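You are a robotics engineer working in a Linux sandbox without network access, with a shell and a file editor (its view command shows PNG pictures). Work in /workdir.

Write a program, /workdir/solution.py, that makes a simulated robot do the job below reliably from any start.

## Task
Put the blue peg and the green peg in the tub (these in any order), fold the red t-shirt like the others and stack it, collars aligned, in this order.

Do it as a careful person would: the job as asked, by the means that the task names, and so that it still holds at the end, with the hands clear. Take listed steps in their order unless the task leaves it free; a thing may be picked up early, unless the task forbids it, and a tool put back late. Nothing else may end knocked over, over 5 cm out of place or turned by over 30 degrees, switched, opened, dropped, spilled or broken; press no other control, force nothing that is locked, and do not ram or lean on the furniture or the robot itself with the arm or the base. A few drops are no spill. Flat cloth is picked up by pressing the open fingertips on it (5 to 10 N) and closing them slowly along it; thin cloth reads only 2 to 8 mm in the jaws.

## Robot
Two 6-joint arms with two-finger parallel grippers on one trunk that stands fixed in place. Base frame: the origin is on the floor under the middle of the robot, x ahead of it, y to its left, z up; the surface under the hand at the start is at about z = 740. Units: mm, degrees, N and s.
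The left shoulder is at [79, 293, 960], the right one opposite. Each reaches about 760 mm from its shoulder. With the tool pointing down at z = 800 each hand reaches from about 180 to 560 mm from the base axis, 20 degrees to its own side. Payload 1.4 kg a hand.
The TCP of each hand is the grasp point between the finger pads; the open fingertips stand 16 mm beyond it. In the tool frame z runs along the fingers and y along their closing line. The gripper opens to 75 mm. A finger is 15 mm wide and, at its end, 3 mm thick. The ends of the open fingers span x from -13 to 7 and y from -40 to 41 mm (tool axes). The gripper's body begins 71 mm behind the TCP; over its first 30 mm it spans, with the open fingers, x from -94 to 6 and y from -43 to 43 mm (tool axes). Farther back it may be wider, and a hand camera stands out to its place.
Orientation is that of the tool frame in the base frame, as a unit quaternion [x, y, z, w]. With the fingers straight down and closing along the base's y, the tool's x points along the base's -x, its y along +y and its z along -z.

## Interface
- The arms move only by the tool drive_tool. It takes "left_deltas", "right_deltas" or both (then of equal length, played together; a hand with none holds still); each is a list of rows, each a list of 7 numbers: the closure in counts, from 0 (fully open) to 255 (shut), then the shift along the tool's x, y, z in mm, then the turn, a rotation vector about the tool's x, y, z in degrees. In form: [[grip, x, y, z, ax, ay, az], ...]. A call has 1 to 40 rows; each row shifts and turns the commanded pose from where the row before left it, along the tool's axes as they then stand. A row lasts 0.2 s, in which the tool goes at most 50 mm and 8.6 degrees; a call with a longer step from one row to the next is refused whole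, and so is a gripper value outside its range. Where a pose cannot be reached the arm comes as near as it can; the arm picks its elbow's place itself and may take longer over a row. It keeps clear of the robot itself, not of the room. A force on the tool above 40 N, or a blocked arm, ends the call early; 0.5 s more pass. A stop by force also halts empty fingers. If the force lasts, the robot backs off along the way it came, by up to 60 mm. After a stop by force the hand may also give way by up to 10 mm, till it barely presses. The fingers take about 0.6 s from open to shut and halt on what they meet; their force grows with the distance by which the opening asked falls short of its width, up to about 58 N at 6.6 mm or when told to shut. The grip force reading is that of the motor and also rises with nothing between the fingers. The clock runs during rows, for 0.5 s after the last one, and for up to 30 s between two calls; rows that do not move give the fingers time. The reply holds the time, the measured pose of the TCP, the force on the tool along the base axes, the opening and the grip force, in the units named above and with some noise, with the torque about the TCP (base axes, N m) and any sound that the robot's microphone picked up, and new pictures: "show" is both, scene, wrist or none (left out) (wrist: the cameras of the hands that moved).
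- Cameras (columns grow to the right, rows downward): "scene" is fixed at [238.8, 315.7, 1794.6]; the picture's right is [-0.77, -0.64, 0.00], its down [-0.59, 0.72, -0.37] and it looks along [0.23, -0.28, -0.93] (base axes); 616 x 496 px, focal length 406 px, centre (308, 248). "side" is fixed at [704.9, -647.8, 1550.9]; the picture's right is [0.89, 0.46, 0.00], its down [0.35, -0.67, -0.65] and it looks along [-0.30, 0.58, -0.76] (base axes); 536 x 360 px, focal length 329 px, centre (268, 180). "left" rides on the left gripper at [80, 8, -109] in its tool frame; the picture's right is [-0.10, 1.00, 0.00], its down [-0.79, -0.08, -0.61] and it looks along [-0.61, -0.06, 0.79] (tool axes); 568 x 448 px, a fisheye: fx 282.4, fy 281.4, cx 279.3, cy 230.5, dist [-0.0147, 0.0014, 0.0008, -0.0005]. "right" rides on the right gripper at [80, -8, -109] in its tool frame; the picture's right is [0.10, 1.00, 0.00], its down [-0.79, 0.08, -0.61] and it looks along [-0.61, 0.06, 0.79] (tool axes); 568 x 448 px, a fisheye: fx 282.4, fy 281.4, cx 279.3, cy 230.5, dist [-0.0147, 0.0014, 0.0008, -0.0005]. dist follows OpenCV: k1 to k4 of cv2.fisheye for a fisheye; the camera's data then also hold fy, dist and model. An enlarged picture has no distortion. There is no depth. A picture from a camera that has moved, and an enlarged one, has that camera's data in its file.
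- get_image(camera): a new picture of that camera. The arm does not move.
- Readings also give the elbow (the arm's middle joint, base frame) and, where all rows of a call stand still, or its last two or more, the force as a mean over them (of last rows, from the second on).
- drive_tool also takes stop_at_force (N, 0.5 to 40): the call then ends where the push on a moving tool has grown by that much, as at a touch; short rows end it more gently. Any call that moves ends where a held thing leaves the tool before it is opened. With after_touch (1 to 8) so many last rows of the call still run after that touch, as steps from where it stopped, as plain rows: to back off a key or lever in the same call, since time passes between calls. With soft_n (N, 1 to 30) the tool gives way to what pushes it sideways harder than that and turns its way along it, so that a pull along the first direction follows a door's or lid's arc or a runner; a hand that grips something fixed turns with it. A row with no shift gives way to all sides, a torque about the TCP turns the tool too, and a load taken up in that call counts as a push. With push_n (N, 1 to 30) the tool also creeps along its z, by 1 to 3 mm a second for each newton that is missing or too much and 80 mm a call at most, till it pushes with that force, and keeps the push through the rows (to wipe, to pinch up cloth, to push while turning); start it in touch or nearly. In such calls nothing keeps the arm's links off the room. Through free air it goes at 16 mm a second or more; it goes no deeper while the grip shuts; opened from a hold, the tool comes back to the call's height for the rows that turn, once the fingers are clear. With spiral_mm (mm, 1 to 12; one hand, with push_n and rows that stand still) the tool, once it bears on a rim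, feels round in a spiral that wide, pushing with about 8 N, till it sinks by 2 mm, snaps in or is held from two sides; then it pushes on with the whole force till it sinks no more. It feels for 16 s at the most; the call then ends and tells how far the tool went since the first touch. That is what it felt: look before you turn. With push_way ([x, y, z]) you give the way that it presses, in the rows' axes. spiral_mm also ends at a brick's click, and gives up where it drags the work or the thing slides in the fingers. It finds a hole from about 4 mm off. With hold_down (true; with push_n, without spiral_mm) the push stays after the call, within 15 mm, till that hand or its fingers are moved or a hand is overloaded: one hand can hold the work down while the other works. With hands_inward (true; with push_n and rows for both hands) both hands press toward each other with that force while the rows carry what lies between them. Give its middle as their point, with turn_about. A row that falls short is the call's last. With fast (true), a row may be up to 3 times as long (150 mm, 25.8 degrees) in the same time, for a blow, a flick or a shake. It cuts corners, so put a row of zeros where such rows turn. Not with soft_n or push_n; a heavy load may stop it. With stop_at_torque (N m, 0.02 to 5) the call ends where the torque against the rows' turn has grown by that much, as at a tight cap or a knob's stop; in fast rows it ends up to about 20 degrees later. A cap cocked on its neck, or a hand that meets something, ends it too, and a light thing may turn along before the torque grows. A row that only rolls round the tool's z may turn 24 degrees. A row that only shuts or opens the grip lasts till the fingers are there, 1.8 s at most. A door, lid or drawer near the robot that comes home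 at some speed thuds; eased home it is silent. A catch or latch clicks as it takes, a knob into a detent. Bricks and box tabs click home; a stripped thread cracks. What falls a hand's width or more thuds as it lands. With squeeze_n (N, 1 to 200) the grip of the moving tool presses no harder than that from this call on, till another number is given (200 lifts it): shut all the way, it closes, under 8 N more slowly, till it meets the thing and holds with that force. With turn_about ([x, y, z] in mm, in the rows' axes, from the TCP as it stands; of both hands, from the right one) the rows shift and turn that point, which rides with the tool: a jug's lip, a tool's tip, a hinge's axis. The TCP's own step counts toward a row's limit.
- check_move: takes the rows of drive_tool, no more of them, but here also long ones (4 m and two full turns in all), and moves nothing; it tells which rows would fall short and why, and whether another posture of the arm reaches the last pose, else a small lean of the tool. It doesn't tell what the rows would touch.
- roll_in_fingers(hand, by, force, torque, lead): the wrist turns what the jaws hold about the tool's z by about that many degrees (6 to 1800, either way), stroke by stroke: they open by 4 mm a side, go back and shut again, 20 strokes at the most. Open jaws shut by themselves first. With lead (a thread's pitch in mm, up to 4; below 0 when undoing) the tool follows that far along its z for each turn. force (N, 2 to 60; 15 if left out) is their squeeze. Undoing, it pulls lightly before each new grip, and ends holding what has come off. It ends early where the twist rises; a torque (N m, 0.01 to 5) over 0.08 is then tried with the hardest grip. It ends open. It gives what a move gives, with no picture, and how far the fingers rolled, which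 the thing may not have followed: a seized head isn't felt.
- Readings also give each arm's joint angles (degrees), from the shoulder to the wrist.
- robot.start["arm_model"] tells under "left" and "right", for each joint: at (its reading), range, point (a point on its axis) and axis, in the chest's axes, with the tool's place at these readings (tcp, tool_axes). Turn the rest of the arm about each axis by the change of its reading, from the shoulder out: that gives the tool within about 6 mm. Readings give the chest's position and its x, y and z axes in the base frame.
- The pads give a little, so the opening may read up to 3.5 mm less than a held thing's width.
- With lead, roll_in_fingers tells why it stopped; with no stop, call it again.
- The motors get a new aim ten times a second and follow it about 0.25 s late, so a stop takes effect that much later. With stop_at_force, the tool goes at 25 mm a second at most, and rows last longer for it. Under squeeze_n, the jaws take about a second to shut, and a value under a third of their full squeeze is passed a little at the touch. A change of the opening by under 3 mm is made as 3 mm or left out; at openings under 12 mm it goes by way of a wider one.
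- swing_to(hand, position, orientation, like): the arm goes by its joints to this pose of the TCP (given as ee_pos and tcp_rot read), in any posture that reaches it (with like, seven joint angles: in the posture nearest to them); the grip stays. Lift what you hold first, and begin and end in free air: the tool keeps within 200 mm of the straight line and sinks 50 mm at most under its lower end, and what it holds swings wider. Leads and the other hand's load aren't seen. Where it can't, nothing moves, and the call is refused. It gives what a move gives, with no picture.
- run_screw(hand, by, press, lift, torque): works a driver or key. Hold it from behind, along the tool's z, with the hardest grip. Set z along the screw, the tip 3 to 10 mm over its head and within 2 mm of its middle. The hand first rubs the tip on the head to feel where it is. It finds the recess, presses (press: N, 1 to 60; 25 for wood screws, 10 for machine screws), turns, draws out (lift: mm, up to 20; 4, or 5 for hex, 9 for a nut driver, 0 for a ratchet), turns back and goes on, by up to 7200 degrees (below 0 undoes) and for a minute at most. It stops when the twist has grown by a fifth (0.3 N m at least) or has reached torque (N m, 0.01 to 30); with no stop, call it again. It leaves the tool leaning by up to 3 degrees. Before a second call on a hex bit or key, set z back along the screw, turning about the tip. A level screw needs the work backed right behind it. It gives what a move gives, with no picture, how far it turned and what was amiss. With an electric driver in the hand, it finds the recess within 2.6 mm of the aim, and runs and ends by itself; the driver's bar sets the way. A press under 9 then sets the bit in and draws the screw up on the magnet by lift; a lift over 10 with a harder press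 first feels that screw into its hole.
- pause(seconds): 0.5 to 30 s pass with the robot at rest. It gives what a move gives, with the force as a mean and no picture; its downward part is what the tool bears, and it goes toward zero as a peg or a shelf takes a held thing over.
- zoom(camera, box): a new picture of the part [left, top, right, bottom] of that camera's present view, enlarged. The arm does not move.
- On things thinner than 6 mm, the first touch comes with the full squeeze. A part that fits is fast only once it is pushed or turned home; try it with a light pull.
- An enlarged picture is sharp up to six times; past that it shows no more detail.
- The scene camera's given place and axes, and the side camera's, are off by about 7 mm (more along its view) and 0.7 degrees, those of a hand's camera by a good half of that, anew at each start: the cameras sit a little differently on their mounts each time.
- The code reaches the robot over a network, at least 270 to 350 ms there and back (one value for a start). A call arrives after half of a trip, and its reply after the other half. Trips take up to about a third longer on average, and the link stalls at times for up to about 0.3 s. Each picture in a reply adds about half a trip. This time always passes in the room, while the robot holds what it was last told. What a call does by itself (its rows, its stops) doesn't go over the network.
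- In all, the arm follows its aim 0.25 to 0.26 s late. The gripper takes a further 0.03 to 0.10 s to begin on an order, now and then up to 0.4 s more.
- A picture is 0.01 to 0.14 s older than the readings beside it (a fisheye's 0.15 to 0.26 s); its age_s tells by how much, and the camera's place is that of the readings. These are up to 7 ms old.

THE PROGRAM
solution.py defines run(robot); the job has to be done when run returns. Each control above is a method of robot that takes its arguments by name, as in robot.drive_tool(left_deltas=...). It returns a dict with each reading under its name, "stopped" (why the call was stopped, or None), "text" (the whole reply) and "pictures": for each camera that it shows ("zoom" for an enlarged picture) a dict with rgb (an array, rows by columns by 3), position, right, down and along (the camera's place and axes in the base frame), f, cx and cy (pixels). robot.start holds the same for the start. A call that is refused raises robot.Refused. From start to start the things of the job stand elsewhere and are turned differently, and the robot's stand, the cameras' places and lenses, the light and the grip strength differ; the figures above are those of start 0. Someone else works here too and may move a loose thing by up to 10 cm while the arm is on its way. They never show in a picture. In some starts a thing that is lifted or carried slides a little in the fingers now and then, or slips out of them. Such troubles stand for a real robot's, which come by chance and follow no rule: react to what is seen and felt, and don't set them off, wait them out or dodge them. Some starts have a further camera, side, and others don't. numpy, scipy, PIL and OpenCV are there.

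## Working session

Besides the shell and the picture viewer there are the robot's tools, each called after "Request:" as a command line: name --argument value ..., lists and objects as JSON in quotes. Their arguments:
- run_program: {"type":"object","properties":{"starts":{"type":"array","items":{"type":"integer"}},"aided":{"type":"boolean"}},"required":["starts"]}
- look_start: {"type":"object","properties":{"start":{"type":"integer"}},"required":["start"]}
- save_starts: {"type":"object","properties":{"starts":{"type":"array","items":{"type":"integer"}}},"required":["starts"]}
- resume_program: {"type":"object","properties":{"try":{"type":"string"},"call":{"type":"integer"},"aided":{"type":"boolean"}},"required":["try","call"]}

Start 0 reads:
time_s: 0.0
left_ee_pos: [353.0, 184.7, 951.4]
left_tcp_rot: [0.007, 1.0, 0.003, 0.012]
left_wrist_force: [0.8, 0.1, 0.2]
left_ft_torque: [-0.02, 0.0, -0.03]
left_grip_width: 75.0
left_grip_force: 0.1
left_joint angles: [19.4, 17.6, 0.0, 90.4, 70.8, 90.8, 18.5]
left_elbow: [153.9, 267.0, 1212.1]
right_ee_pos: [317.0, -107.2, 950.7]
right_tcp_rot: [-0.008, 1.0, 0.0, 0.007]
right_wrist_force: [-0.2, 0.0, 0.2]
right_ft_torque: [0.01, -0.02, 0.03]
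right_grip_width: 75.0
right_grip_force: 0.0
right_joint angles: [33.0, 18.4, 0.0, 89.6, 71.3, 90.5, 32.0]
right_elbow: [146.9, -244.0, 1210.0]
chest position: [0.0, 0.0, 960.0]
chest axes: [[1.0, 0.0, 0.0], [0.0, 1.0, 0.0], [0.0, 0.0, 1.0]]
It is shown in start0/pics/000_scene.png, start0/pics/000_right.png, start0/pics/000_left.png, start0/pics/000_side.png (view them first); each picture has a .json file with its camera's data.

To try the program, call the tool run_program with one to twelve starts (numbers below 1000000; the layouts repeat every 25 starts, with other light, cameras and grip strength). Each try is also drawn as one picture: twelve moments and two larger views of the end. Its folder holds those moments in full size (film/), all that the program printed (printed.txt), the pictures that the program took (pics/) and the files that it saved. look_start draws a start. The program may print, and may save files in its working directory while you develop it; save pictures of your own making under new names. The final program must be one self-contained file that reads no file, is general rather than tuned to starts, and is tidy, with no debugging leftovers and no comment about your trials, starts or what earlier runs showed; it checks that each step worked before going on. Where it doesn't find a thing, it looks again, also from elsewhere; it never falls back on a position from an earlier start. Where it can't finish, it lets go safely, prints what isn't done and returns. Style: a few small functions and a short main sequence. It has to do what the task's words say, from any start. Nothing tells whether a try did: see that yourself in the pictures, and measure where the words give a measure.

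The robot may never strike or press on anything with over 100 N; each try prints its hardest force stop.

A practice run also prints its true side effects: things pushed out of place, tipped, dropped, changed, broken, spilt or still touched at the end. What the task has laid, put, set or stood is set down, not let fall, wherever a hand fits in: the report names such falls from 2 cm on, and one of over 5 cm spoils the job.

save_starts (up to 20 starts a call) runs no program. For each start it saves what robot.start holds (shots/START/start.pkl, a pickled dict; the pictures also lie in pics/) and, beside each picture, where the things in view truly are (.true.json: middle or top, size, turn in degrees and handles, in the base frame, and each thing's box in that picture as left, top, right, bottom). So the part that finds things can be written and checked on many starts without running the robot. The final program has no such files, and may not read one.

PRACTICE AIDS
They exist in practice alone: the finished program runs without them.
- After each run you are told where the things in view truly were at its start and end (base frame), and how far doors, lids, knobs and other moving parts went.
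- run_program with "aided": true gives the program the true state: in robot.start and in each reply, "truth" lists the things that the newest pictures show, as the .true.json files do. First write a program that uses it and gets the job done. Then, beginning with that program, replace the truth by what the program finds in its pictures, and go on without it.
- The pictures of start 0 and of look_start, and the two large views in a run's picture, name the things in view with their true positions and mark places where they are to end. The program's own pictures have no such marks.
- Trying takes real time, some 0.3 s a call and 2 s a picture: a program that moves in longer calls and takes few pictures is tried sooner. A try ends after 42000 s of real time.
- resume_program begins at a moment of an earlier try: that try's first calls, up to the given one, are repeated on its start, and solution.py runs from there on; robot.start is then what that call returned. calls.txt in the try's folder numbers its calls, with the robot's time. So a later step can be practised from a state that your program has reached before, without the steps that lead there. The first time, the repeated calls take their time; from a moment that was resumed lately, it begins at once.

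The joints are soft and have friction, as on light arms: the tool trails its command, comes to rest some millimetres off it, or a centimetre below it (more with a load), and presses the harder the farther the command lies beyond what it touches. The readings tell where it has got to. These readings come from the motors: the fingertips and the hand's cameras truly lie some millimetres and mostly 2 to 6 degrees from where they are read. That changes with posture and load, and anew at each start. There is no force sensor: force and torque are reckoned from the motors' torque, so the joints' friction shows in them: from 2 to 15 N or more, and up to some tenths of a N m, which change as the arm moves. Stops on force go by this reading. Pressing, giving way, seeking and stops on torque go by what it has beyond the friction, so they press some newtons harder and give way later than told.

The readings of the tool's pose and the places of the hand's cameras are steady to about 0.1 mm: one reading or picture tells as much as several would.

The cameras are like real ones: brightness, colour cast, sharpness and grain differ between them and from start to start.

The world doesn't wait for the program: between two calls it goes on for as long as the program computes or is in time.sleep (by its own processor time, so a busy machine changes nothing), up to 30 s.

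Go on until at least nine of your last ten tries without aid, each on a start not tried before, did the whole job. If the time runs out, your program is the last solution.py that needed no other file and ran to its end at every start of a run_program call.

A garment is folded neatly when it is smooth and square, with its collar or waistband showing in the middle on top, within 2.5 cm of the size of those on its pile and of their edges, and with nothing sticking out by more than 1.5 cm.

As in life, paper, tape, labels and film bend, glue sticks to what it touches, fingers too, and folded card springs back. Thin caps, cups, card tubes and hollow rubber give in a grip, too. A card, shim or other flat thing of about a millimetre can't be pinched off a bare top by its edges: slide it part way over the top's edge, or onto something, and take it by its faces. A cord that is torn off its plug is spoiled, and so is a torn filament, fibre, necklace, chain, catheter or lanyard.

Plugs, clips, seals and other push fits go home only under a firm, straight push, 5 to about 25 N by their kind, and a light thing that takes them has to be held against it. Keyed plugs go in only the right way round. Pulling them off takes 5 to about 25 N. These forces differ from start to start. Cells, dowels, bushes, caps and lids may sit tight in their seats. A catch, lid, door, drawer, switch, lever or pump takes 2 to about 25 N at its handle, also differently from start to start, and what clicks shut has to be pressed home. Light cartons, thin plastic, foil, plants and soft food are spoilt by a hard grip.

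```bash
cd /workdir; ls -laR . | head -60; for f in start0/pics/*.json; do echo $f; cat $f; echo; done; nproc; free -g; python3 -c "import cv2,scipy,numpy;print(cv2.__version__,scipy.__version__,numpy.__version__)"
```

```text
.:
total 16
drwxr-xr-x  4 agent agent 4096 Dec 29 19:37 .
drwxr-xr-x 22 root  root  4096 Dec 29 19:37 ..
drwxr-xr-x  2 agent agent 4096 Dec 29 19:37 pics
drwxr-xr-x  3 agent agent 4096 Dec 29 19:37 start0

./pics:
total 8
drwxr-xr-x 2 agent agent 4096 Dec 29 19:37 .
drwxr-xr-x 4 agent agent 4096 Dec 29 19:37 ..

./start0:
total 12
drwxr-xr-x 3 agent agent 4096 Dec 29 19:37 .
drwxr-xr-x 4 agent agent 4096 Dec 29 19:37 ..
drwxr-xr-x 2 agent agent 4096 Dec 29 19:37 pics

./start0/pics:
total 1464
drwxr-xr-x 2 agent agent   4096 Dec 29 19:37 .
drwxr-xr-x 3 agent agent   4096 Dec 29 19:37 ..
-rw-r--r-- 1 agent agent    272 Jan  1  1970 000_left.json
-rw-r--r-- 1 agent agent 324950 Jan  1  1970 000_left.png
-rw-r--r-- 1 agent agent    273 Jan  1  1970 000_right.json
-rw-r--r-- 1 agent agent 388504 Jan  1  1970 000_right.png
-rw-r--r-- 1 agent agent    197 Jan  1  1970 000_scene.json
-rw-r--r-- 1 agent agent 442545 Jan  1  1970 000_scene.png
-rw-r--r-- 1 agent agent    195 Jan  1  1970 000_side.json
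-rw-r--r-- 1 agent agent 308300 Jan  1  1970 000_side.png
start0/pics/000_left.json
{"position": [270.5, 194.4, 1061.1], "right": [0.1108, 0.9938, 0.0093], "down": [0.7719, -0.092, 0.6291], "along": [0.626, -0.0625, -0.7773], "f": 282.4, "cx": 279.3, "cy": 230.5, "fy": 281.4, "dist": [-0.0147, 0.0014, 0.0008, -0.0005], "model": "fisheye", "age_s": 0.239}
start0/pics/000_right.json
{"position": [235.8, -116.3, 1058.5], "right": [-0.1145, 0.9934, -0.0016], "down": [0.7774, 0.0905, 0.6225], "along": [0.6186, 0.07, -0.7826], "f": 282.4, "cx": 279.3, "cy": 230.5, "fy": 281.4, "dist": [-0.0147, 0.0014, 0.0008, -0.0005], "model": "fisheye", "age_s": 0.217}
start0/pics/000_scene.json
{"position": [238.8, 315.7, 1794.6], "right": [-0.7697, -0.6385, 0.0], "down": [-0.5938, 0.7158, -0.3674], "along": [0.2346, -0.2828, -0.9301], "f": 406.4, "cx": 308.0, "cy": 248.0, "age_s": 0.107}
start0/pics/000_side.json
{"position": [704.9, -647.8, 1550.9], "right": [0.886, 0.4636, 0.0], "down": [0.3506, -0.6701, -0.6543], "along": [-0.3033, 0.5797, -0.7562], "f": 328.6, "cx": 268.0, "cy": 180.0, "age_s": 0.124}
2
               total        used        free      shared  buff/cache   available
Mem:               3           0           3           0           0           3
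Swap:              0           0           0
4.12.0 1.16.1 2.3.5
```

View /workdir/start0/pics/000_scene.png

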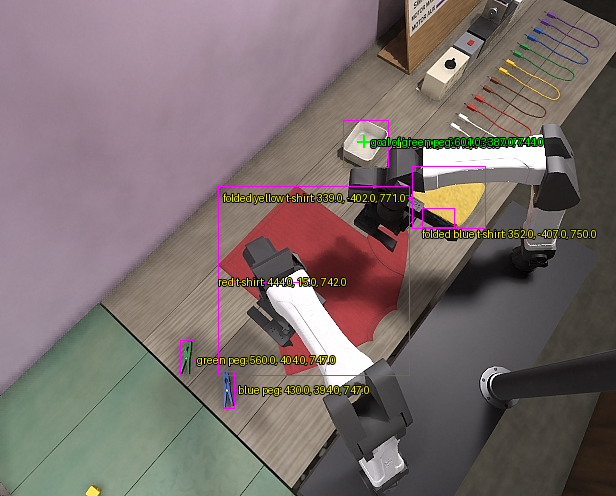

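View /workdir/start0/pics/000_side.png

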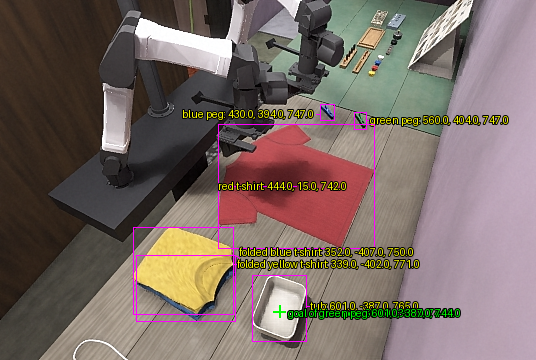

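View /workdir/start0/pics/000_left.png

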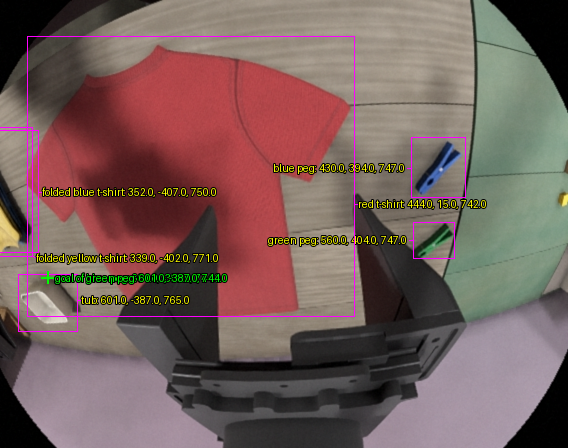

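View /workdir/start0/pics/000_right.png

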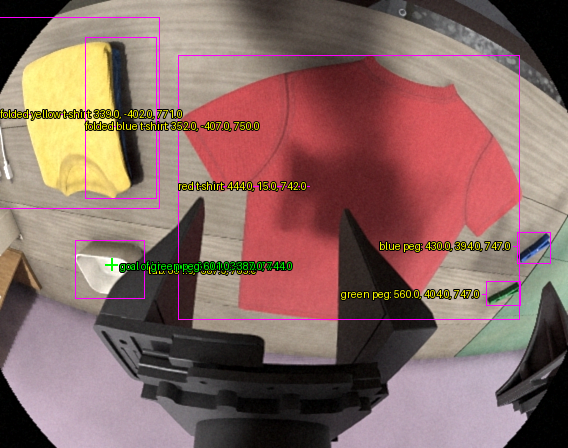

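Request:
save_starts --starts '[0,1,2,3,4,5,6,7,8,9,10,11,12]'

```text
shots/0: start.pkl, pics/000_scene.true.json, pics/000_right.true.json, pics/000_left.true.json, pics/000_side.true.json
shots/1: start.pkl, pics/000_scene.true.json, pics/000_right.true.json, pics/000_left.true.json, pics/000_side.true.json
shots/2: start.pkl, pics/000_scene.true.json, pics/000_right.true.json, pics/000_left.true.json, pics/000_side.true.json
shots/3: start.pkl, pics/000_scene.true.json, pics/000_right.true.json, pics/000_left.true.json, pics/000_side.true.json
shots/4: start.pkl, pics/000_scene.true.json, pics/000_right.true.json, pics/000_left.true.json, pics/000_side.true.json
shots/5: start.pkl, pics/000_scene.true.json, pics/000_right.true.json, pics/000_left.true.json, pics/000_side.true.json
shots/6: start.pkl, pics/000_scene.true.json, pics/000_right.true.json, pics/000_left.true.json, pics/000_side.true.json
shots/7: start.pkl, pics/000_scene.true.json, pics/000_right.true.json, pics/000_left.true.json, pics/000_side.true.json
shots/8: start.pkl, pics/000_scene.true.json, pics/000_right.true.json, pics/000_left.true.json, pics/000_side.true.json
shots/9: start.pkl, pics/000_scene.true.json, pics/000_right.true.json, pics/000_left.true.json, pics/000_side.true.json
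shots/10: start.pkl, pics/000_scene.true.json, pics/000_right.true.json, pics/000_left.true.json, pics/000_side.true.json
shots/11: start.pkl, pics/000_scene.true.json, pics/000_right.true.json, pics/000_left.true.json, pics/000_side.true.json
shots/12: start.pkl, pics/000_scene.true.json, pics/000_right.true.json, pics/000_left.true.json, pics/000_side.true.json
```

```bash
cd /workdir; ls shots/0 shots/0/pics; cat shots/0/pics/000_scene.true.json; echo; python3 -c "
import pickle
d=pickle.load(open('shots/0/start.pkl','rb'))
for k,v in d.items():
    if k=='pictures':
        for c,p in v.items(): print(c,{a:(b if a!='rgb' else b.shape) for a,b in p.items()})
    else: print(k,repr(v))
"
```

```text
shots/0:
pics
start.pkl

shots/0/pics:
000_left.json
000_left.png
000_left.true.json
000_right.json
000_right.png
000_right.true.json
000_scene.json
000_scene.png
000_scene.true.json
000_side.json
000_side.png
000_side.true.json
{"time_s": 0.0, "things": [{"name": "blue peg", "centre": [430.0, 394.0, 747.0], "size": [82.0, 23.0, 15.0], "yaw": -41.0, "tilt": 0, "foot_top_z": [740.0, 755.0], "box": [223, 371, 234, 408]}, {"name": "peg tub", "top": [601.0, -387.0, 744.0], "size": [114.0, 84.0], "yaw": -83.0}, {"name": "green peg", "centre": [560.0, 404.0, 747.0], "size": [82.0, 23.0, 15.0], "yaw": -52.0, "tilt": 0, "foot_top_z": [740.0, 755.0], "box": [180, 340, 193, 375]}, {"name": "red t-shirt", "centre": [444.0, 15.0, 742.0], "corners": [[677.0, 179.0, 742.0], [332.0, 269.0, 743.0], [326.0, -236.0, 743.0], [674.0, -154.0, 742.0]], "top_z": 748.0, "own_corners": [[677.0, 179.0, 742.0], [674.0, -154.0, 742.0], [326.0, -236.0, 743.0], [332.0, 269.0, 743.0]], "lies_open": 1.0, "neck": [241.0, 17.0, 742.0], "box": [218, 186, 409, 375]}, {"name": "folded yellow t-shirt", "centre":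 [339.0, -402.0, 771.0], "size": [189.0, 229.0, 21.0], "yaw": -86.0, "tilt": 0, "foot_top_z": [761.0, 782.0], "box": [412, 166, 485, 228]}, {"name": "folded blue t-shirt", "centre": [352.0, -407.0, 750.0], "size": [189.0, 229.0, 21.0], "yaw": -89.0, "tilt": 0, "foot_top_z": [738.0, 762.0], "box": [422, 208, 454, 227]}, {"name": "tub", "centre": [601.0, -387.0, 765.0], "size": [130.0, 100.0, 50.0], "yaw": -83.0, "tilt": 0, "foot_top_z": [740.0, 790.0], "box": [343, 120, 388, 167]}]}
stopped None
text 'time_s: 0.0\nleft_ee_pos: [353.0, 184.7, 951.4]\nleft_tcp_rot: [0.007, 1.0, 0.003, 0.012]\nleft_wrist_force: [0.8, 0.1, 0.2]\nleft_ft_torque: [-0.02, 0.0, -0.03]\nleft_grip_width: 75.0\nleft_grip_force: 0.1\nleft_joint angles: [19.4, 17.6, 0.0, 90.4, 70.8, 90.8, 18.5]\nleft_elbow: [153.9, 267.0, 1212.1]\nright_ee_pos: [317.0, -107.2, 950.7]\nright_tcp_rot: [-0.008, 1.0, 0.0, 0.007]\nright_wrist_force: [-0.2, 0.0, 0.2]\nright_ft_torque: [0.01, -0.02, 0.03]\nright_grip_width: 75.0\nright_grip_force: 0.0\nright_joint angles: [33.0, 18.4, 0.0, 89.6, 71.3, 90.5, 32.0]\nright_elbow: [146.9, -244.0, 1210.0]\nchest position: [0.0, 0.0, 960.0]\nchest axes: [[1.0, 0.0, 0.0], [0.0, 1.0, 0.0], [0.0, 0.0, 1.0]]'
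time_s 0.0
left_ee_pos [353.0, 184.7, 951.4]
left_tcp_rot [0.007, 1.0, 0.003, 0.012]
left_wrist_force [0.8, 0.1, 0.2]
left_ft_torque [-0.02, 0.0, -0.03]
left_grip_width 75.0
left_grip_force 0.1
left_joint angles [19.4, 17.6, 0.0, 90.4, 70.8, 90.8, 18.5]
left_elbow [153.9, 267.0, 1212.1]
right_ee_pos [317.0, -107.2, 950.7]
right_tcp_rot [-0.008, 1.0, 0.0, 0.007]
right_wrist_force [-0.2, 0.0, 0.2]
right_ft_torque [0.01, -0.02, 0.03]
right_grip_width 75.0
right_grip_force 0.0
right_joint angles [33.0, 18.4, 0.0, 89.6, 71.3, 90.5, 32.0]
right_elbow [146.9, -244.0, 1210.0]
chest position [0.0, 0.0, 960.0]
chest axes [[1.0, 0.0, 0.0], [0.0, 1.0, 0.0], [0.0, 0.0, 1.0]]
scene {'position': array([ 238.8,  315.7, 1794.6]), 'right': array([-0.7697, -0.6385,  0.    ]), 'down': array([-0.5938,  0.7158, -0.3674]), 'along': array([ 0.2346, -0.2828, -0.9301]), 'f': 406.4, 'cx': 308.0, 'cy': 248.0, 'age_s': 0.107, 'rgb': (496, 616, 3)}
right {'position': array([ 235.8, -116.3, 1058.5]), 'right': array([-0.1145,  0.9934, -0.0016]), 'down': array([0.7774, 0.0905, 0.6225]), 'along': array([ 0.6186,  0.07  , -0.7826]), 'f': 282.4, 'cx': 279.3, 'cy': 230.5, 'fy': 281.4, 'dist': array([-0.0147,  0.0014,  0.0008, -0.0005]), 'model': 'fisheye', 'age_s': 0.217, 'rgb': (448, 568, 3)}
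left {'position': array([ 270.5,  194.4, 1061.1]), 'right': array([0.1108, 0.9938, 0.0093]), 'down': array([ 0.7719, -0.092 ,  0.6291]), 'along': array([ 0.626 , -0.0625, -0.7773]), 'f': 282.4, 'cx': 279.3, 'cy': 230.5, 'fy': 281.4, 'dist': array([-0.0147,  0.0014,  0.0008, -0.0005]), 'model': 'fisheye', 'age_s': 0.239, 'rgb': (448, 568, 3)}
side {'position': array([ 704.9, -647.8, 1550.9]), 'right': array([0.886 , 0.4636, 0.    ]), 'down': array([ 0.3506, -0.6701, -0.6543]), 'along': array([-0.3033,  0.5797, -0.7562]), 'f': 328.6, 'cx': 268.0, 'cy': 180.0, 'age_s': 0.124, 'rgb': (360, 536, 3)}
arm_model {'left': {'at': [19.36, 17.63, 0.0, 90.39, 70.82, 90.81, 18.53], 'range': [[-148.0, 173.0], [-88.0, 118.0], [0.0, 0.0], [2.0, 175.0], [-88.0, 88.0], [2.0, 178.0], [-118.0, 118.0]], 'point': [[60.0, 300.0, -40.9], [78.9, 293.3, 0.0], [78.9, 293.3, 0.0], [154.3, 266.9, 251.6], [391.6, 183.5, 232.9], [430.3, 169.9, 159.7], [393.9, 183.2, 123.6]], 'axis': [[0.0, 0.0, -1.0], [0.3314, 0.9435, 0.0], [0.0, 0.0, 0.0], [0.3314, 0.9435, 0.0], [0.3314, 0.9435, 0.0], [0.9433, -0.3314, 0.0203], [-0.0238, -0.0066, 0.9997]], 'slides': [False, False, False, False, False, False, False], 'tcp': [353.0, 184.7, -8.4], 'tool_axes': [[-0.9996, 0.0144, -0.0237], [0.0142, 0.9999, 0.0069], [0.0238, 0.0066, -0.9997]]}, 'right': {'at': [32.96, 18.4, 0.0, 89.64, 71.31, 90.46, 32.02], 'range': [[-148.0, 173.0], [-88.0, 118.0], [0.0, 0.0], [2.0, 175.0], [-88.0, 88.0], [2.0, 178.0], [-118.0, 118.0]], 'point': [[60.0, -300.0, -40.9], [76.8, -289.1, 0.0], [76.8, -289.1, 0.0], [146.7, -243.8, 250.5], [357.8, -106.9, 231.7], [391.6, -85.0, 158.1], [359.0, -106.5, 122.4]], 'axis': [[0.0, 0.0, 1.0], [-0.544, 0.8391, 0.0], [0.0, 0.0, 0.0], [-0.544, 0.8391, 0.0], [-0.544, 0.8391, 0.0], [-0.839, -0.544, -0.0114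], [0.0139, -0.0006, -0.9999]], 'slides': [False, False, False, False, False, False, False], 'tcp': [316.8, -107.3, -9.2], 'tool_axes': [[-0.9998, -0.0164, -0.0139], [-0.0164, 0.9999, -0.0008], [0.0139, -0.0006, -0.9999]]}}
```

```bash
cd /workdir; cat > summ.py <<'E'
import json,glob,sys,os,pickle
for s in sorted(int(x) for x in os.listdir('shots')):
    T={}
    for f in glob.glob(f'shots/{s}/pics/*.true.json'):
        for t in json.load(open(f))['things']: T[t['name']]=t
    d=pickle.load(open(f'shots/{s}/start.pkl','rb'))
    print('==',s,list(d['pictures']),d['left_ee_pos'],d['right_ee_pos'],d['chest position'], d['pictures']['scene']['position'], d['pictures']['scene']['f'])
    for n,t in sorted(T.items()):
        t={k:v for k,v in t.items() if k not in('box','name','tilt','corners')}
        print('   ',n,t)
E
python3 summ.py
python3 - <<'E'
import pickle,numpy as np,cv2
ims=[]
for s in range(1,13):
    d=pickle.load(open(f'/workdir/shots/{s}/start.pkl','rb'))
    im=d['pictures']['scene']['rgb'][:,:,::-1].copy()
    im=cv2.resize(im,(616,496))
    cv2.putText(im,str(s),(5,25),0,1,(0,255,255),2)
    ims.append(im)
for k in range(2):
    g=np.vstack([np.hstack(ims[k*6+r*3:k*6+r*3+3]) for r in range(2)])
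    cv2.imwrite(f'/workdir/m{k}.png',g)
E
```

```text
== 0 ['scene', 'right', 'left', 'side'] [353.0, 184.7, 951.4] [317.0, -107.2, 950.7] [0.0, 0.0, 960.0] [ 238.8  315.7 1794.6] 406.4
    blue peg {'centre': [430.0, 394.0, 747.0], 'size': [82.0, 23.0, 15.0], 'yaw': -41.0, 'foot_top_z': [740.0, 755.0]}
    folded blue t-shirt {'centre': [352.0, -407.0, 750.0], 'size': [189.0, 229.0, 21.0], 'yaw': -89.0, 'foot_top_z': [738.0, 762.0]}
    folded yellow t-shirt {'centre': [339.0, -402.0, 771.0], 'size': [189.0, 229.0, 21.0], 'yaw': -86.0, 'foot_top_z': [761.0, 782.0]}
    green peg {'centre': [560.0, 404.0, 747.0], 'size': [82.0, 23.0, 15.0], 'yaw': -52.0, 'foot_top_z': [740.0, 755.0]}
    peg tub {'top': [601.0, -387.0, 744.0], 'size': [114.0, 84.0], 'yaw': -83.0}
    red t-shirt {'centre': [444.0, 15.0, 742.0], 'top_z': 748.0, 'own_corners': [[677.0, 179.0, 742.0], [674.0, -154.0, 742.0], [326.0, -236.0, 743.0], [332.0, 269.0, 743.0]], 'lies_open': 1.0, 'neck': [241.0, 17.0, 742.0]}
    tub {'centre': [601.0, -387.0, 765.0], 'size': [130.0, 100.0, 50.0], 'yaw': -83.0, 'foot_top_z': [740.0, 790.0]}
== 1 ['scene', 'right', 'left', 'side'] [256.0, 473.5, 1009.8] [264.7, -74.5, 1017.7] [0.0, -0.0, 959.9] [ 602.9  195.4 1814.6] 407.7
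    black key stem {'centre': [320.0, 815.0, 764.0], 'size': [10.0, 10.0, 40.0], 'yaw': -90.0, 'foot_top_z': [744.0, 784.0]}
    blue peg {'centre': [649.0, 306.0, 747.0], 'size': [82.0, 23.0, 15.0], 'yaw': 142.0, 'foot_top_z': [740.0, 755.0]}
    brass contact rail {'centre': [385.0, 727.0, 755.0], 'size': [88.0, 4.0, 23.0], 'yaw': -90.0, 'foot_top_z': [744.0, 767.0]}
    folded blue t-shirt {'centre': [287.0, -430.0, 750.0], 'size': [189.0, 229.0, 21.0], 'yaw': -93.0, 'foot_top_z': [738.0, 762.0]}
    folded yellow t-shirt {'centre': [276.0, -421.0, 771.0], 'size': [189.0, 229.0, 21.0], 'yaw': -91.0, 'foot_top_z': [761.0, 782.0]}
    green peg {'centre': [241.0, 252.0, 747.0], 'size': [82.0, 23.0, 15.0], 'yaw': -48.0, 'foot_top_z': [740.0, 755.0]}
    peg tub {'top': [574.0, -357.0, 744.0], 'size': [114.0, 84.0], 'yaw': -56.0}
    red t-shirt {'centre': [401.0, -35.0, 742.0], 'top_z': 748.0, 'own_corners': [[621.0, 146.0, 742.0], [643.0, -186.0, 742.0], [303.0, -295.0, 743.0], [269.0, 209.0, 743.0]], 'lies_open': 1.0, 'neck': [199.0, -49.0, 742.0]}
== 2 ['scene', 'right', 'left', 'side'] [246.4, 480.8, 983.9] [319.9, -99.0, 952.5] [0.0, -0.0, 959.9] [ 310.6 -104.2 1909.9] 421.9
    black key stem {'centre': [320.0, 865.0, 764.0], 'size': [10.0, 10.0, 40.0], 'yaw': -90.0, 'foot_top_z': [744.0, 784.0]}
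    blue peg {'centre': [598.0, 302.0, 747.0], 'size': [82.0, 23.0, 15.0], 'yaw': 85.0, 'foot_top_z': [740.0, 755.0]}
    brass contact rail {'centre': [385.0, 777.0, 755.0], 'size': [88.0, 4.0, 23.0], 'yaw': -90.0, 'foot_top_z': [744.0, 767.0]}
    folded blue t-shirt {'centre': [310.0, -398.0, 750.0], 'size': [189.0, 229.0, 21.0], 'yaw': -89.0, 'foot_top_z': [738.0, 762.0]}
    folded yellow t-shirt {'centre': [298.0, -392.0, 771.0], 'size': [189.0, 229.0, 21.0], 'yaw': -87.0, 'foot_top_z': [761.0, 782.0]}
    green peg {'centre': [237.0, 354.0, 747.0], 'size': [82.0, 23.0, 15.0], 'yaw': -130.0, 'foot_top_z': [740.0, 755.0]}
    peg tub {'top': [533.0, -441.0, 744.0], 'size': [114.0, 84.0], 'yaw': -75.0}
    red t-shirt {'centre': [393.0, -10.0, 742.0], 'top_z': 748.0, 'own_corners': [[602.0, 184.0, 742.0], [643.0, -146.0, 742.0], [310.0, -274.0, 743.0], [248.0, 226.0, 743.0]], 'lies_open': 1.0, 'neck': [192.0, -35.0, 742.0]}
    tub {'centre': [533.0, -441.0, 765.0], 'size': [130.0, 100.0, 50.0], 'yaw': -75.0, 'foot_top_z': [740.0, 790.0]}
== 3 ['scene', 'right', 'left', 'side'] [241.9, 487.6, 972.7] [261.6, -69.6, 1013.2] [-0.1, 0.1, 960.1] [ 298.3 -254.9 1802.6] 535.6
    black key stem {'centre': [370.0, 830.0, 764.0], 'size': [10.0, 10.0, 40.0], 'yaw': -90.0, 'foot_top_z': [744.0, 784.0]}
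    blue peg {'centre': [470.0, 269.0, 747.0], 'size': [82.0, 23.0, 15.0], 'yaw': -137.0, 'foot_top_z': [740.0, 755.0]}
    brass contact rail {'centre': [435.0, 777.0, 755.0], 'size': [88.0, 4.0, 23.0], 'yaw': -90.0, 'foot_top_z': [744.0, 767.0]}
    folded blue t-shirt {'centre': [368.0, -393.0, 750.0], 'size': [189.0, 229.0, 21.0], 'yaw': -73.0, 'foot_top_z': [738.0, 762.0]}
    folded yellow t-shirt {'centre': [355.0, -392.0, 771.0], 'size': [189.0, 229.0, 21.0], 'yaw': -70.0, 'foot_top_z': [761.0, 782.0]}
    green peg {'centre': [444.0, 348.0, 747.0], 'size': [82.0, 23.0, 15.0], 'yaw': 159.0, 'foot_top_z': [740.0, 755.0]}
    peg tub {'top': [647.0, -342.0, 744.0], 'size': [114.0, 84.0], 'yaw': -73.0}
    red t-shirt {'centre': [440.0, -22.0, 742.0], 'top_z': 748.0, 'own_corners': [[661.0, 158.0, 742.0], [681.0, -174.0, 742.0], [341.0, -281.0, 743.0], [309.0, 222.0, 743.0]], 'lies_open': 1.0, 'neck': [238.0, -35.0, 742.0]}
== 4 ['scene', 'right', 'left', 'side'] [237.6, 605.3, 953.1] [270.2, 4.0, 981.5] [0.2, 0.1, 960.0] [ 155.9  100.7 1808.6] 498.5
    black key stem {'centre': [320.0, 1000.0, 764.0], 'size': [10.0, 10.0, 40.0], 'yaw': -90.0, 'foot_top_z': [744.0, 784.0]}
    blue peg {'centre': [359.0, 389.0, 747.0], 'size': [82.0, 23.0, 15.0], 'yaw': 166.0, 'foot_top_z': [740.0, 755.0]}
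    brass contact rail {'centre': [385.0, 877.0, 755.0], 'size': [88.0, 4.0, 23.0], 'yaw': -90.0, 'foot_top_z': [744.0, 767.0]}
    folded blue t-shirt {'centre': [302.0, -351.0, 750.0], 'size': [189.0, 229.0, 21.0], 'yaw': -83.0, 'foot_top_z': [738.0, 762.0]}
    folded yellow t-shirt {'centre': [289.0, -352.0, 771.0], 'size': [189.0, 229.0, 21.0], 'yaw': -80.0, 'foot_top_z': [761.0, 782.0]}
    green peg {'centre': [628.0, 434.0, 747.0], 'size': [82.0, 23.0, 15.0], 'yaw': 84.0, 'foot_top_z': [740.0, 755.0]}
    peg tub {'top': [543.0, -225.0, 744.0], 'size': [114.0, 84.0], 'yaw': -98.0}
    red t-shirt {'centre': [408.0, 96.0, 742.0], 'top_z': 748.0, 'own_corners': [[624.0, 283.0, 742.0], [653.0, -49.0, 742.0], [316.0, -165.0, 743.0], [271.0, 338.0, 743.0]], 'lies_open': 1.0, 'neck': [206.0, 78.0, 742.0]}
    tub {'centre': [543.0, -225.0, 765.0], 'size': [130.0, 100.0, 50.0], 'yaw': -98.0, 'foot_top_z': [740.0, 790.0]}
== 5 ['scene', 'right', 'left', 'side'] [190.3, 522.7, 1017.6] [273.8, 7.7, 952.3] [0.1, 0.2, 959.9] [ 530.8  -86.2 1814.8] 455.8
    blue peg {'centre': [537.0, 463.0, 747.0], 'size': [82.0, 23.0, 15.0], 'yaw': 66.0, 'foot_top_z': [740.0, 755.0]}
    folded blue t-shirt {'centre': [282.0, -344.0, 750.0], 'size': [189.0, 229.0, 21.0], 'yaw': -95.0, 'foot_top_z': [738.0, 762.0]}
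    folded yellow t-shirt {'centre': [272.0, -333.0, 771.0], 'size': [189.0, 229.0, 21.0], 'yaw': -92.0, 'foot_top_z': [761.0, 782.0]}
    green peg {'centre': [317.0, 401.0, 747.0], 'size': [82.0, 23.0, 15.0], 'yaw': 105.0, 'foot_top_z': [740.0, 755.0]}
    peg tub {'top': [570.0, -248.0, 744.0], 'size': [114.0, 84.0], 'yaw': -79.0}
    red t-shirt {'centre': [399.0, 103.0, 742.0], 'top_z': 748.0, 'own_corners': [[618.0, 285.0, 742.0], [641.0, -47.0, 742.0], [302.0, -157.0, 743.0], [267.0, 346.0, 743.0]], 'lies_open': 1.0, 'neck': [197.0, 88.0, 742.0]}
    tub {'centre': [570.0, -248.0, 765.0], 'size': [130.0, 100.0, 50.0], 'yaw': -79.0, 'foot_top_z': [740.0, 790.0]}
== 6 ['scene', 'right', 'left', 'side'] [242.9, 483.8, 1019.9] [270.2, -54.8, 978.7] [-0.0, -0.1, 960.1] [ 386.   -86.9 1841.1] 457.2
    black key stem {'centre': [370.0, 830.0, 764.0], 'size': [10.0, 10.0, 40.0], 'yaw': -90.0, 'foot_top_z': [744.0, 784.0]}
    blue peg {'centre': [425.0, 323.0, 747.0], 'size': [82.0, 23.0, 15.0], 'yaw': -173.0, 'foot_top_z': [740.0, 755.0]}
    brass contact rail {'centre': [435.0, 777.0, 755.0], 'size': [88.0, 4.0, 23.0], 'yaw': -90.0, 'foot_top_z': [744.0, 767.0]}
    green peg {'centre': [512.0, 251.0, 747.0], 'size': [82.0, 23.0, 15.0], 'yaw': 17.0, 'foot_top_z': [740.0, 755.0]}
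    peg tub {'top': [632.0, -323.0, 744.0], 'size': [114.0, 84.0], 'yaw': -61.0}
    red t-shirt {'centre': [476.0, 21.0, 742.0], 'top_z': 748.0, 'own_corners': [[703.0, 193.0, 742.0], [711.0, -140.0, 742.0], [367.0, -234.0, 743.0], [355.0, 270.0, 743.0]], 'lies_open': 1.0, 'neck': [273.0, 16.0, 742.0]}
== 7 ['scene', 'right', 'left', 'side'] [224.2, 507.4, 982.2] [269.5, -48.3, 950.1] [0.1, 0.0, 959.9] [ 500.4  118.7 1873.1] 457.2
    black key stem {'centre': [320.0, 880.0, 764.0], 'size': [10.0, 10.0, 40.0], 'yaw': -90.0, 'foot_top_z': [744.0, 784.0]}
    blue peg {'centre': [377.0, 379.0, 747.0], 'size': [82.0, 23.0, 15.0], 'yaw': -91.0, 'foot_top_z': [740.0, 755.0]}
    brass contact rail {'centre': [385.0, 827.0, 755.0], 'size': [88.0, 4.0, 23.0], 'yaw': -90.0, 'foot_top_z': [744.0, 767.0]}
    folded blue t-shirt {'centre': [330.0, -400.0, 750.0], 'size': [189.0, 229.0, 21.0], 'yaw': -92.0, 'foot_top_z': [738.0, 762.0]}
    folded yellow t-shirt {'centre': [319.0, -392.0, 771.0], 'size': [189.0, 229.0, 21.0], 'yaw': -90.0, 'foot_top_z': [761.0, 782.0]}
    green peg {'centre': [468.0, 396.0, 747.0], 'size': [82.0, 23.0, 15.0], 'yaw': 31.0, 'foot_top_z': [740.0, 755.0]}
    peg tub {'top': [577.0, -380.0, 744.0], 'size': [114.0, 84.0], 'yaw': -115.0}
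    red t-shirt {'centre': [400.0, 54.0, 742.0], 'top_z': 748.0, 'own_corners': [[624.0, 231.0, 742.0], [639.0, -102.0, 742.0], [297.0, -204.0, 743.0], [274.0, 301.0, 743.0]], 'lies_open': 1.0, 'neck': [197.0, 45.0, 742.0]}
== 8 ['scene', 'right', 'left', 'side'] [294.1, 559.4, 952.0] [263.3, -84.9, 997.9] [0.1, 0.1, 959.9] [   0.    -2.1 1862.7] 486.8
    black key stem {'centre': [320.0, 900.0, 764.0], 'size': [10.0, 10.0, 40.0], 'yaw': -90.0, 'foot_top_z': [744.0, 784.0]}
    blue peg {'centre': [493.0, 428.0, 747.0], 'size': [82.0, 23.0, 15.0], 'yaw': 6.0, 'foot_top_z': [740.0, 755.0]}
    brass contact rail {'centre': [385.0, 777.0, 755.0], 'size': [88.0, 4.0, 23.0], 'yaw': -90.0, 'foot_top_z': [744.0, 767.0]}
    folded blue t-shirt {'centre': [305.0, -448.0, 750.0], 'size': [189.0, 229.0, 21.0], 'yaw': -80.0, 'foot_top_z': [738.0, 762.0]}
    folded yellow t-shirt {'centre': [291.0, -449.0, 771.0], 'size': [189.0, 229.0, 21.0], 'yaw': -78.0, 'foot_top_z': [761.0, 782.0]}
    green peg {'centre': [461.0, 305.0, 747.0], 'size': [82.0, 23.0, 15.0], 'yaw': -68.0, 'foot_top_z': [740.0, 755.0]}
    peg tub {'top': [552.0, -446.0, 744.0], 'size': [114.0, 84.0], 'yaw': -110.0}
    red t-shirt {'centre': [426.0, -4.0, 742.0], 'top_z': 748.0, 'own_corners': [[647.0, 176.0, 742.0], [667.0, -156.0, 742.0], [327.0, -263.0, 743.0], [296.0, 240.0, 743.0]], 'lies_open': 1.0, 'neck': [223.0, -17.0, 742.0]}
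== 9 ['scene', 'right', 'left', 'side'] [303.9, 550.0, 951.3] [268.5, -59.0, 950.7] [-0.1, 0.1, 960.1] [ 351.8  -92.7 1911.5] 416.6
    black key stem {'centre': [370.0, 900.0, 764.0], 'size': [10.0, 10.0, 40.0], 'yaw': -90.0, 'foot_top_z': [744.0, 784.0]}
    blue peg {'centre': [570.0, 273.0, 747.0], 'size': [82.0, 23.0, 15.0], 'yaw': -163.0, 'foot_top_z': [740.0, 755.0]}
    brass contact rail {'centre': [435.0, 777.0, 755.0], 'size': [88.0, 4.0, 23.0], 'yaw': -90.0, 'foot_top_z': [744.0, 767.0]}
    folded yellow t-shirt {'centre': [311.0, -453.0, 771.0], 'size': [189.0, 229.0, 21.0], 'yaw': -92.0, 'foot_top_z': [761.0, 782.0]}
    green peg {'centre': [419.0, 371.0, 747.0], 'size': [82.0, 23.0, 15.0], 'yaw': 84.0, 'foot_top_z': [740.0, 755.0]}
    peg tub {'top': [615.0, -415.0, 744.0], 'size': [114.0, 84.0], 'yaw': -60.0}
    red t-shirt {'centre': [446.0, 11.0, 742.0], 'top_z': 748.0, 'own_corners': [[680.0, 174.0, 742.0], [675.0, -159.0, 742.0], [327.0, -239.0, 743.0], [335.0, 265.0, 743.0]], 'lies_open': 1.0, 'neck': [243.0, 14.0, 742.0]}
== 10 ['scene', 'right', 'left', 'side'] [296.5, 557.7, 951.8] [269.1, -55.0, 950.9] [0.1, 0.1, 959.9] [ 472.4   49.8 1866.6] 355.2
    black key stem {'centre': [370.0, 900.0, 764.0], 'size': [10.0, 10.0, 40.0], 'yaw': -90.0, 'foot_top_z': [744.0, 784.0]}
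    blue peg {'centre': [411.0, 264.0, 747.0], 'size': [82.0, 23.0, 15.0], 'yaw': 144.0, 'foot_top_z': [740.0, 755.0]}
    brass contact rail {'centre': [435.0, 777.0, 755.0], 'size': [88.0, 4.0, 23.0], 'yaw': -90.0, 'foot_top_z': [744.0, 767.0]}
    folded blue t-shirt {'centre': [356.0, -434.0, 750.0], 'size': [189.0, 229.0, 21.0], 'yaw': -86.0, 'foot_top_z': [738.0, 762.0]}
    folded yellow t-shirt {'centre': [342.0, -431.0, 771.0], 'size': [189.0, 229.0, 21.0], 'yaw': -84.0, 'foot_top_z': [761.0, 782.0]}
    green peg {'centre': [559.0, 330.0, 747.0], 'size': [82.0, 23.0, 15.0], 'yaw': 132.0, 'foot_top_z': [740.0, 755.0]}
    peg tub {'top': [611.0, -296.0, 744.0], 'size': [114.0, 84.0], 'yaw': -98.0}
    red t-shirt {'centre': [453.0, 11.0, 742.0], 'top_z': 748.0, 'own_corners': [[663.0, 204.0, 742.0], [702.0, -127.0, 742.0], [368.0, -253.0, 743.0], [309.0, 249.0, 743.0]], 'lies_open': 1.0, 'neck': [252.0, -12.0, 742.0]}
== 11 ['scene', 'right', 'left', 'side'] [301.2, 554.6, 953.2] [256.7, -94.2, 1002.1] [-0.2, -0.0, 959.8] [ 255.2   -6.8 1895.5] 448.9
    black key stem {'centre': [370.0, 900.0, 764.0], 'size': [10.0, 10.0, 40.0], 'yaw': -90.0, 'foot_top_z': [744.0, 784.0]}
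    blue peg {'centre': [496.0, 265.0, 747.0], 'size': [82.0, 23.0, 15.0], 'yaw': 33.0, 'foot_top_z': [740.0, 755.0]}
    brass contact rail {'centre': [435.0, 777.0, 755.0], 'size': [88.0, 4.0, 23.0], 'yaw': -90.0, 'foot_top_z': [744.0, 767.0]}
    folded blue t-shirt {'centre': [340.0, -390.0, 750.0], 'size': [189.0, 229.0, 21.0], 'yaw': -82.0, 'foot_top_z': [738.0, 762.0]}
    folded yellow t-shirt {'centre': [327.0, -391.0, 771.0], 'size': [189.0, 229.0, 21.0], 'yaw': -79.0, 'foot_top_z': [761.0, 782.0]}
    green peg {'centre': [516.0, 401.0, 747.0], 'size': [82.0, 23.0, 15.0], 'yaw': 175.0, 'foot_top_z': [740.0, 755.0]}
    peg tub {'top': [700.0, -394.0, 744.0], 'size': [114.0, 84.0], 'yaw': -102.0}
    red t-shirt {'centre': [473.0, 36.0, 742.0], 'top_z': 748.0, 'own_corners': [[696.0, 214.0, 742.0], [713.0, -119.0, 742.0], [371.0, -222.0, 743.0], [345.0, 282.0, 743.0]], 'lies_open': 1.0, 'neck': [270.0, 25.0, 742.0]}
== 12 ['scene', 'right', 'left', 'side'] [321.4, 529.1, 952.5] [307.2, -128.7, 950.8] [0.0, 0.1, 959.8] [ 140.   135.9 1863.4] 513.3
    black key stem {'centre': [320.0, 850.0, 764.0], 'size': [10.0, 10.0, 40.0], 'yaw': -90.0, 'foot_top_z': [744.0, 784.0]}
    blue peg {'centre': [476.0, 258.0, 747.0], 'size': [82.0, 23.0, 15.0], 'yaw': -121.0, 'foot_top_z': [740.0, 755.0]}
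    brass contact rail {'centre': [385.0, 727.0, 755.0], 'size': [88.0, 4.0, 23.0], 'yaw': -90.0, 'foot_top_z': [744.0, 767.0]}
    folded blue t-shirt {'centre': [302.0, -491.0, 750.0], 'size': [189.0, 229.0, 21.0], 'yaw': -70.0, 'foot_top_z': [738.0, 762.0]}
    folded yellow t-shirt {'centre': [290.0, -488.0, 771.0], 'size': [189.0, 229.0, 21.0], 'yaw': -67.0, 'foot_top_z': [761.0, 782.0]}
    green peg {'centre': [372.0, 262.0, 747.0], 'size': [82.0, 23.0, 15.0], 'yaw': 29.0, 'foot_top_z': [740.0, 755.0]}
    peg tub {'top': [635.0, -388.0, 744.0], 'size': [114.0, 84.0], 'yaw': -109.0}
    red t-shirt {'centre': [386.0, -73.0, 742.0], 'top_z': 748.0, 'own_corners': [[616.0, 95.0, 742.0], [619.0, -237.0, 742.0], [273.0, -326.0, 743.0], [269.0, 178.0, 743.0]], 'lies_open': 1.0, 'neck': [183.0, -75.0, 742.0]}
```

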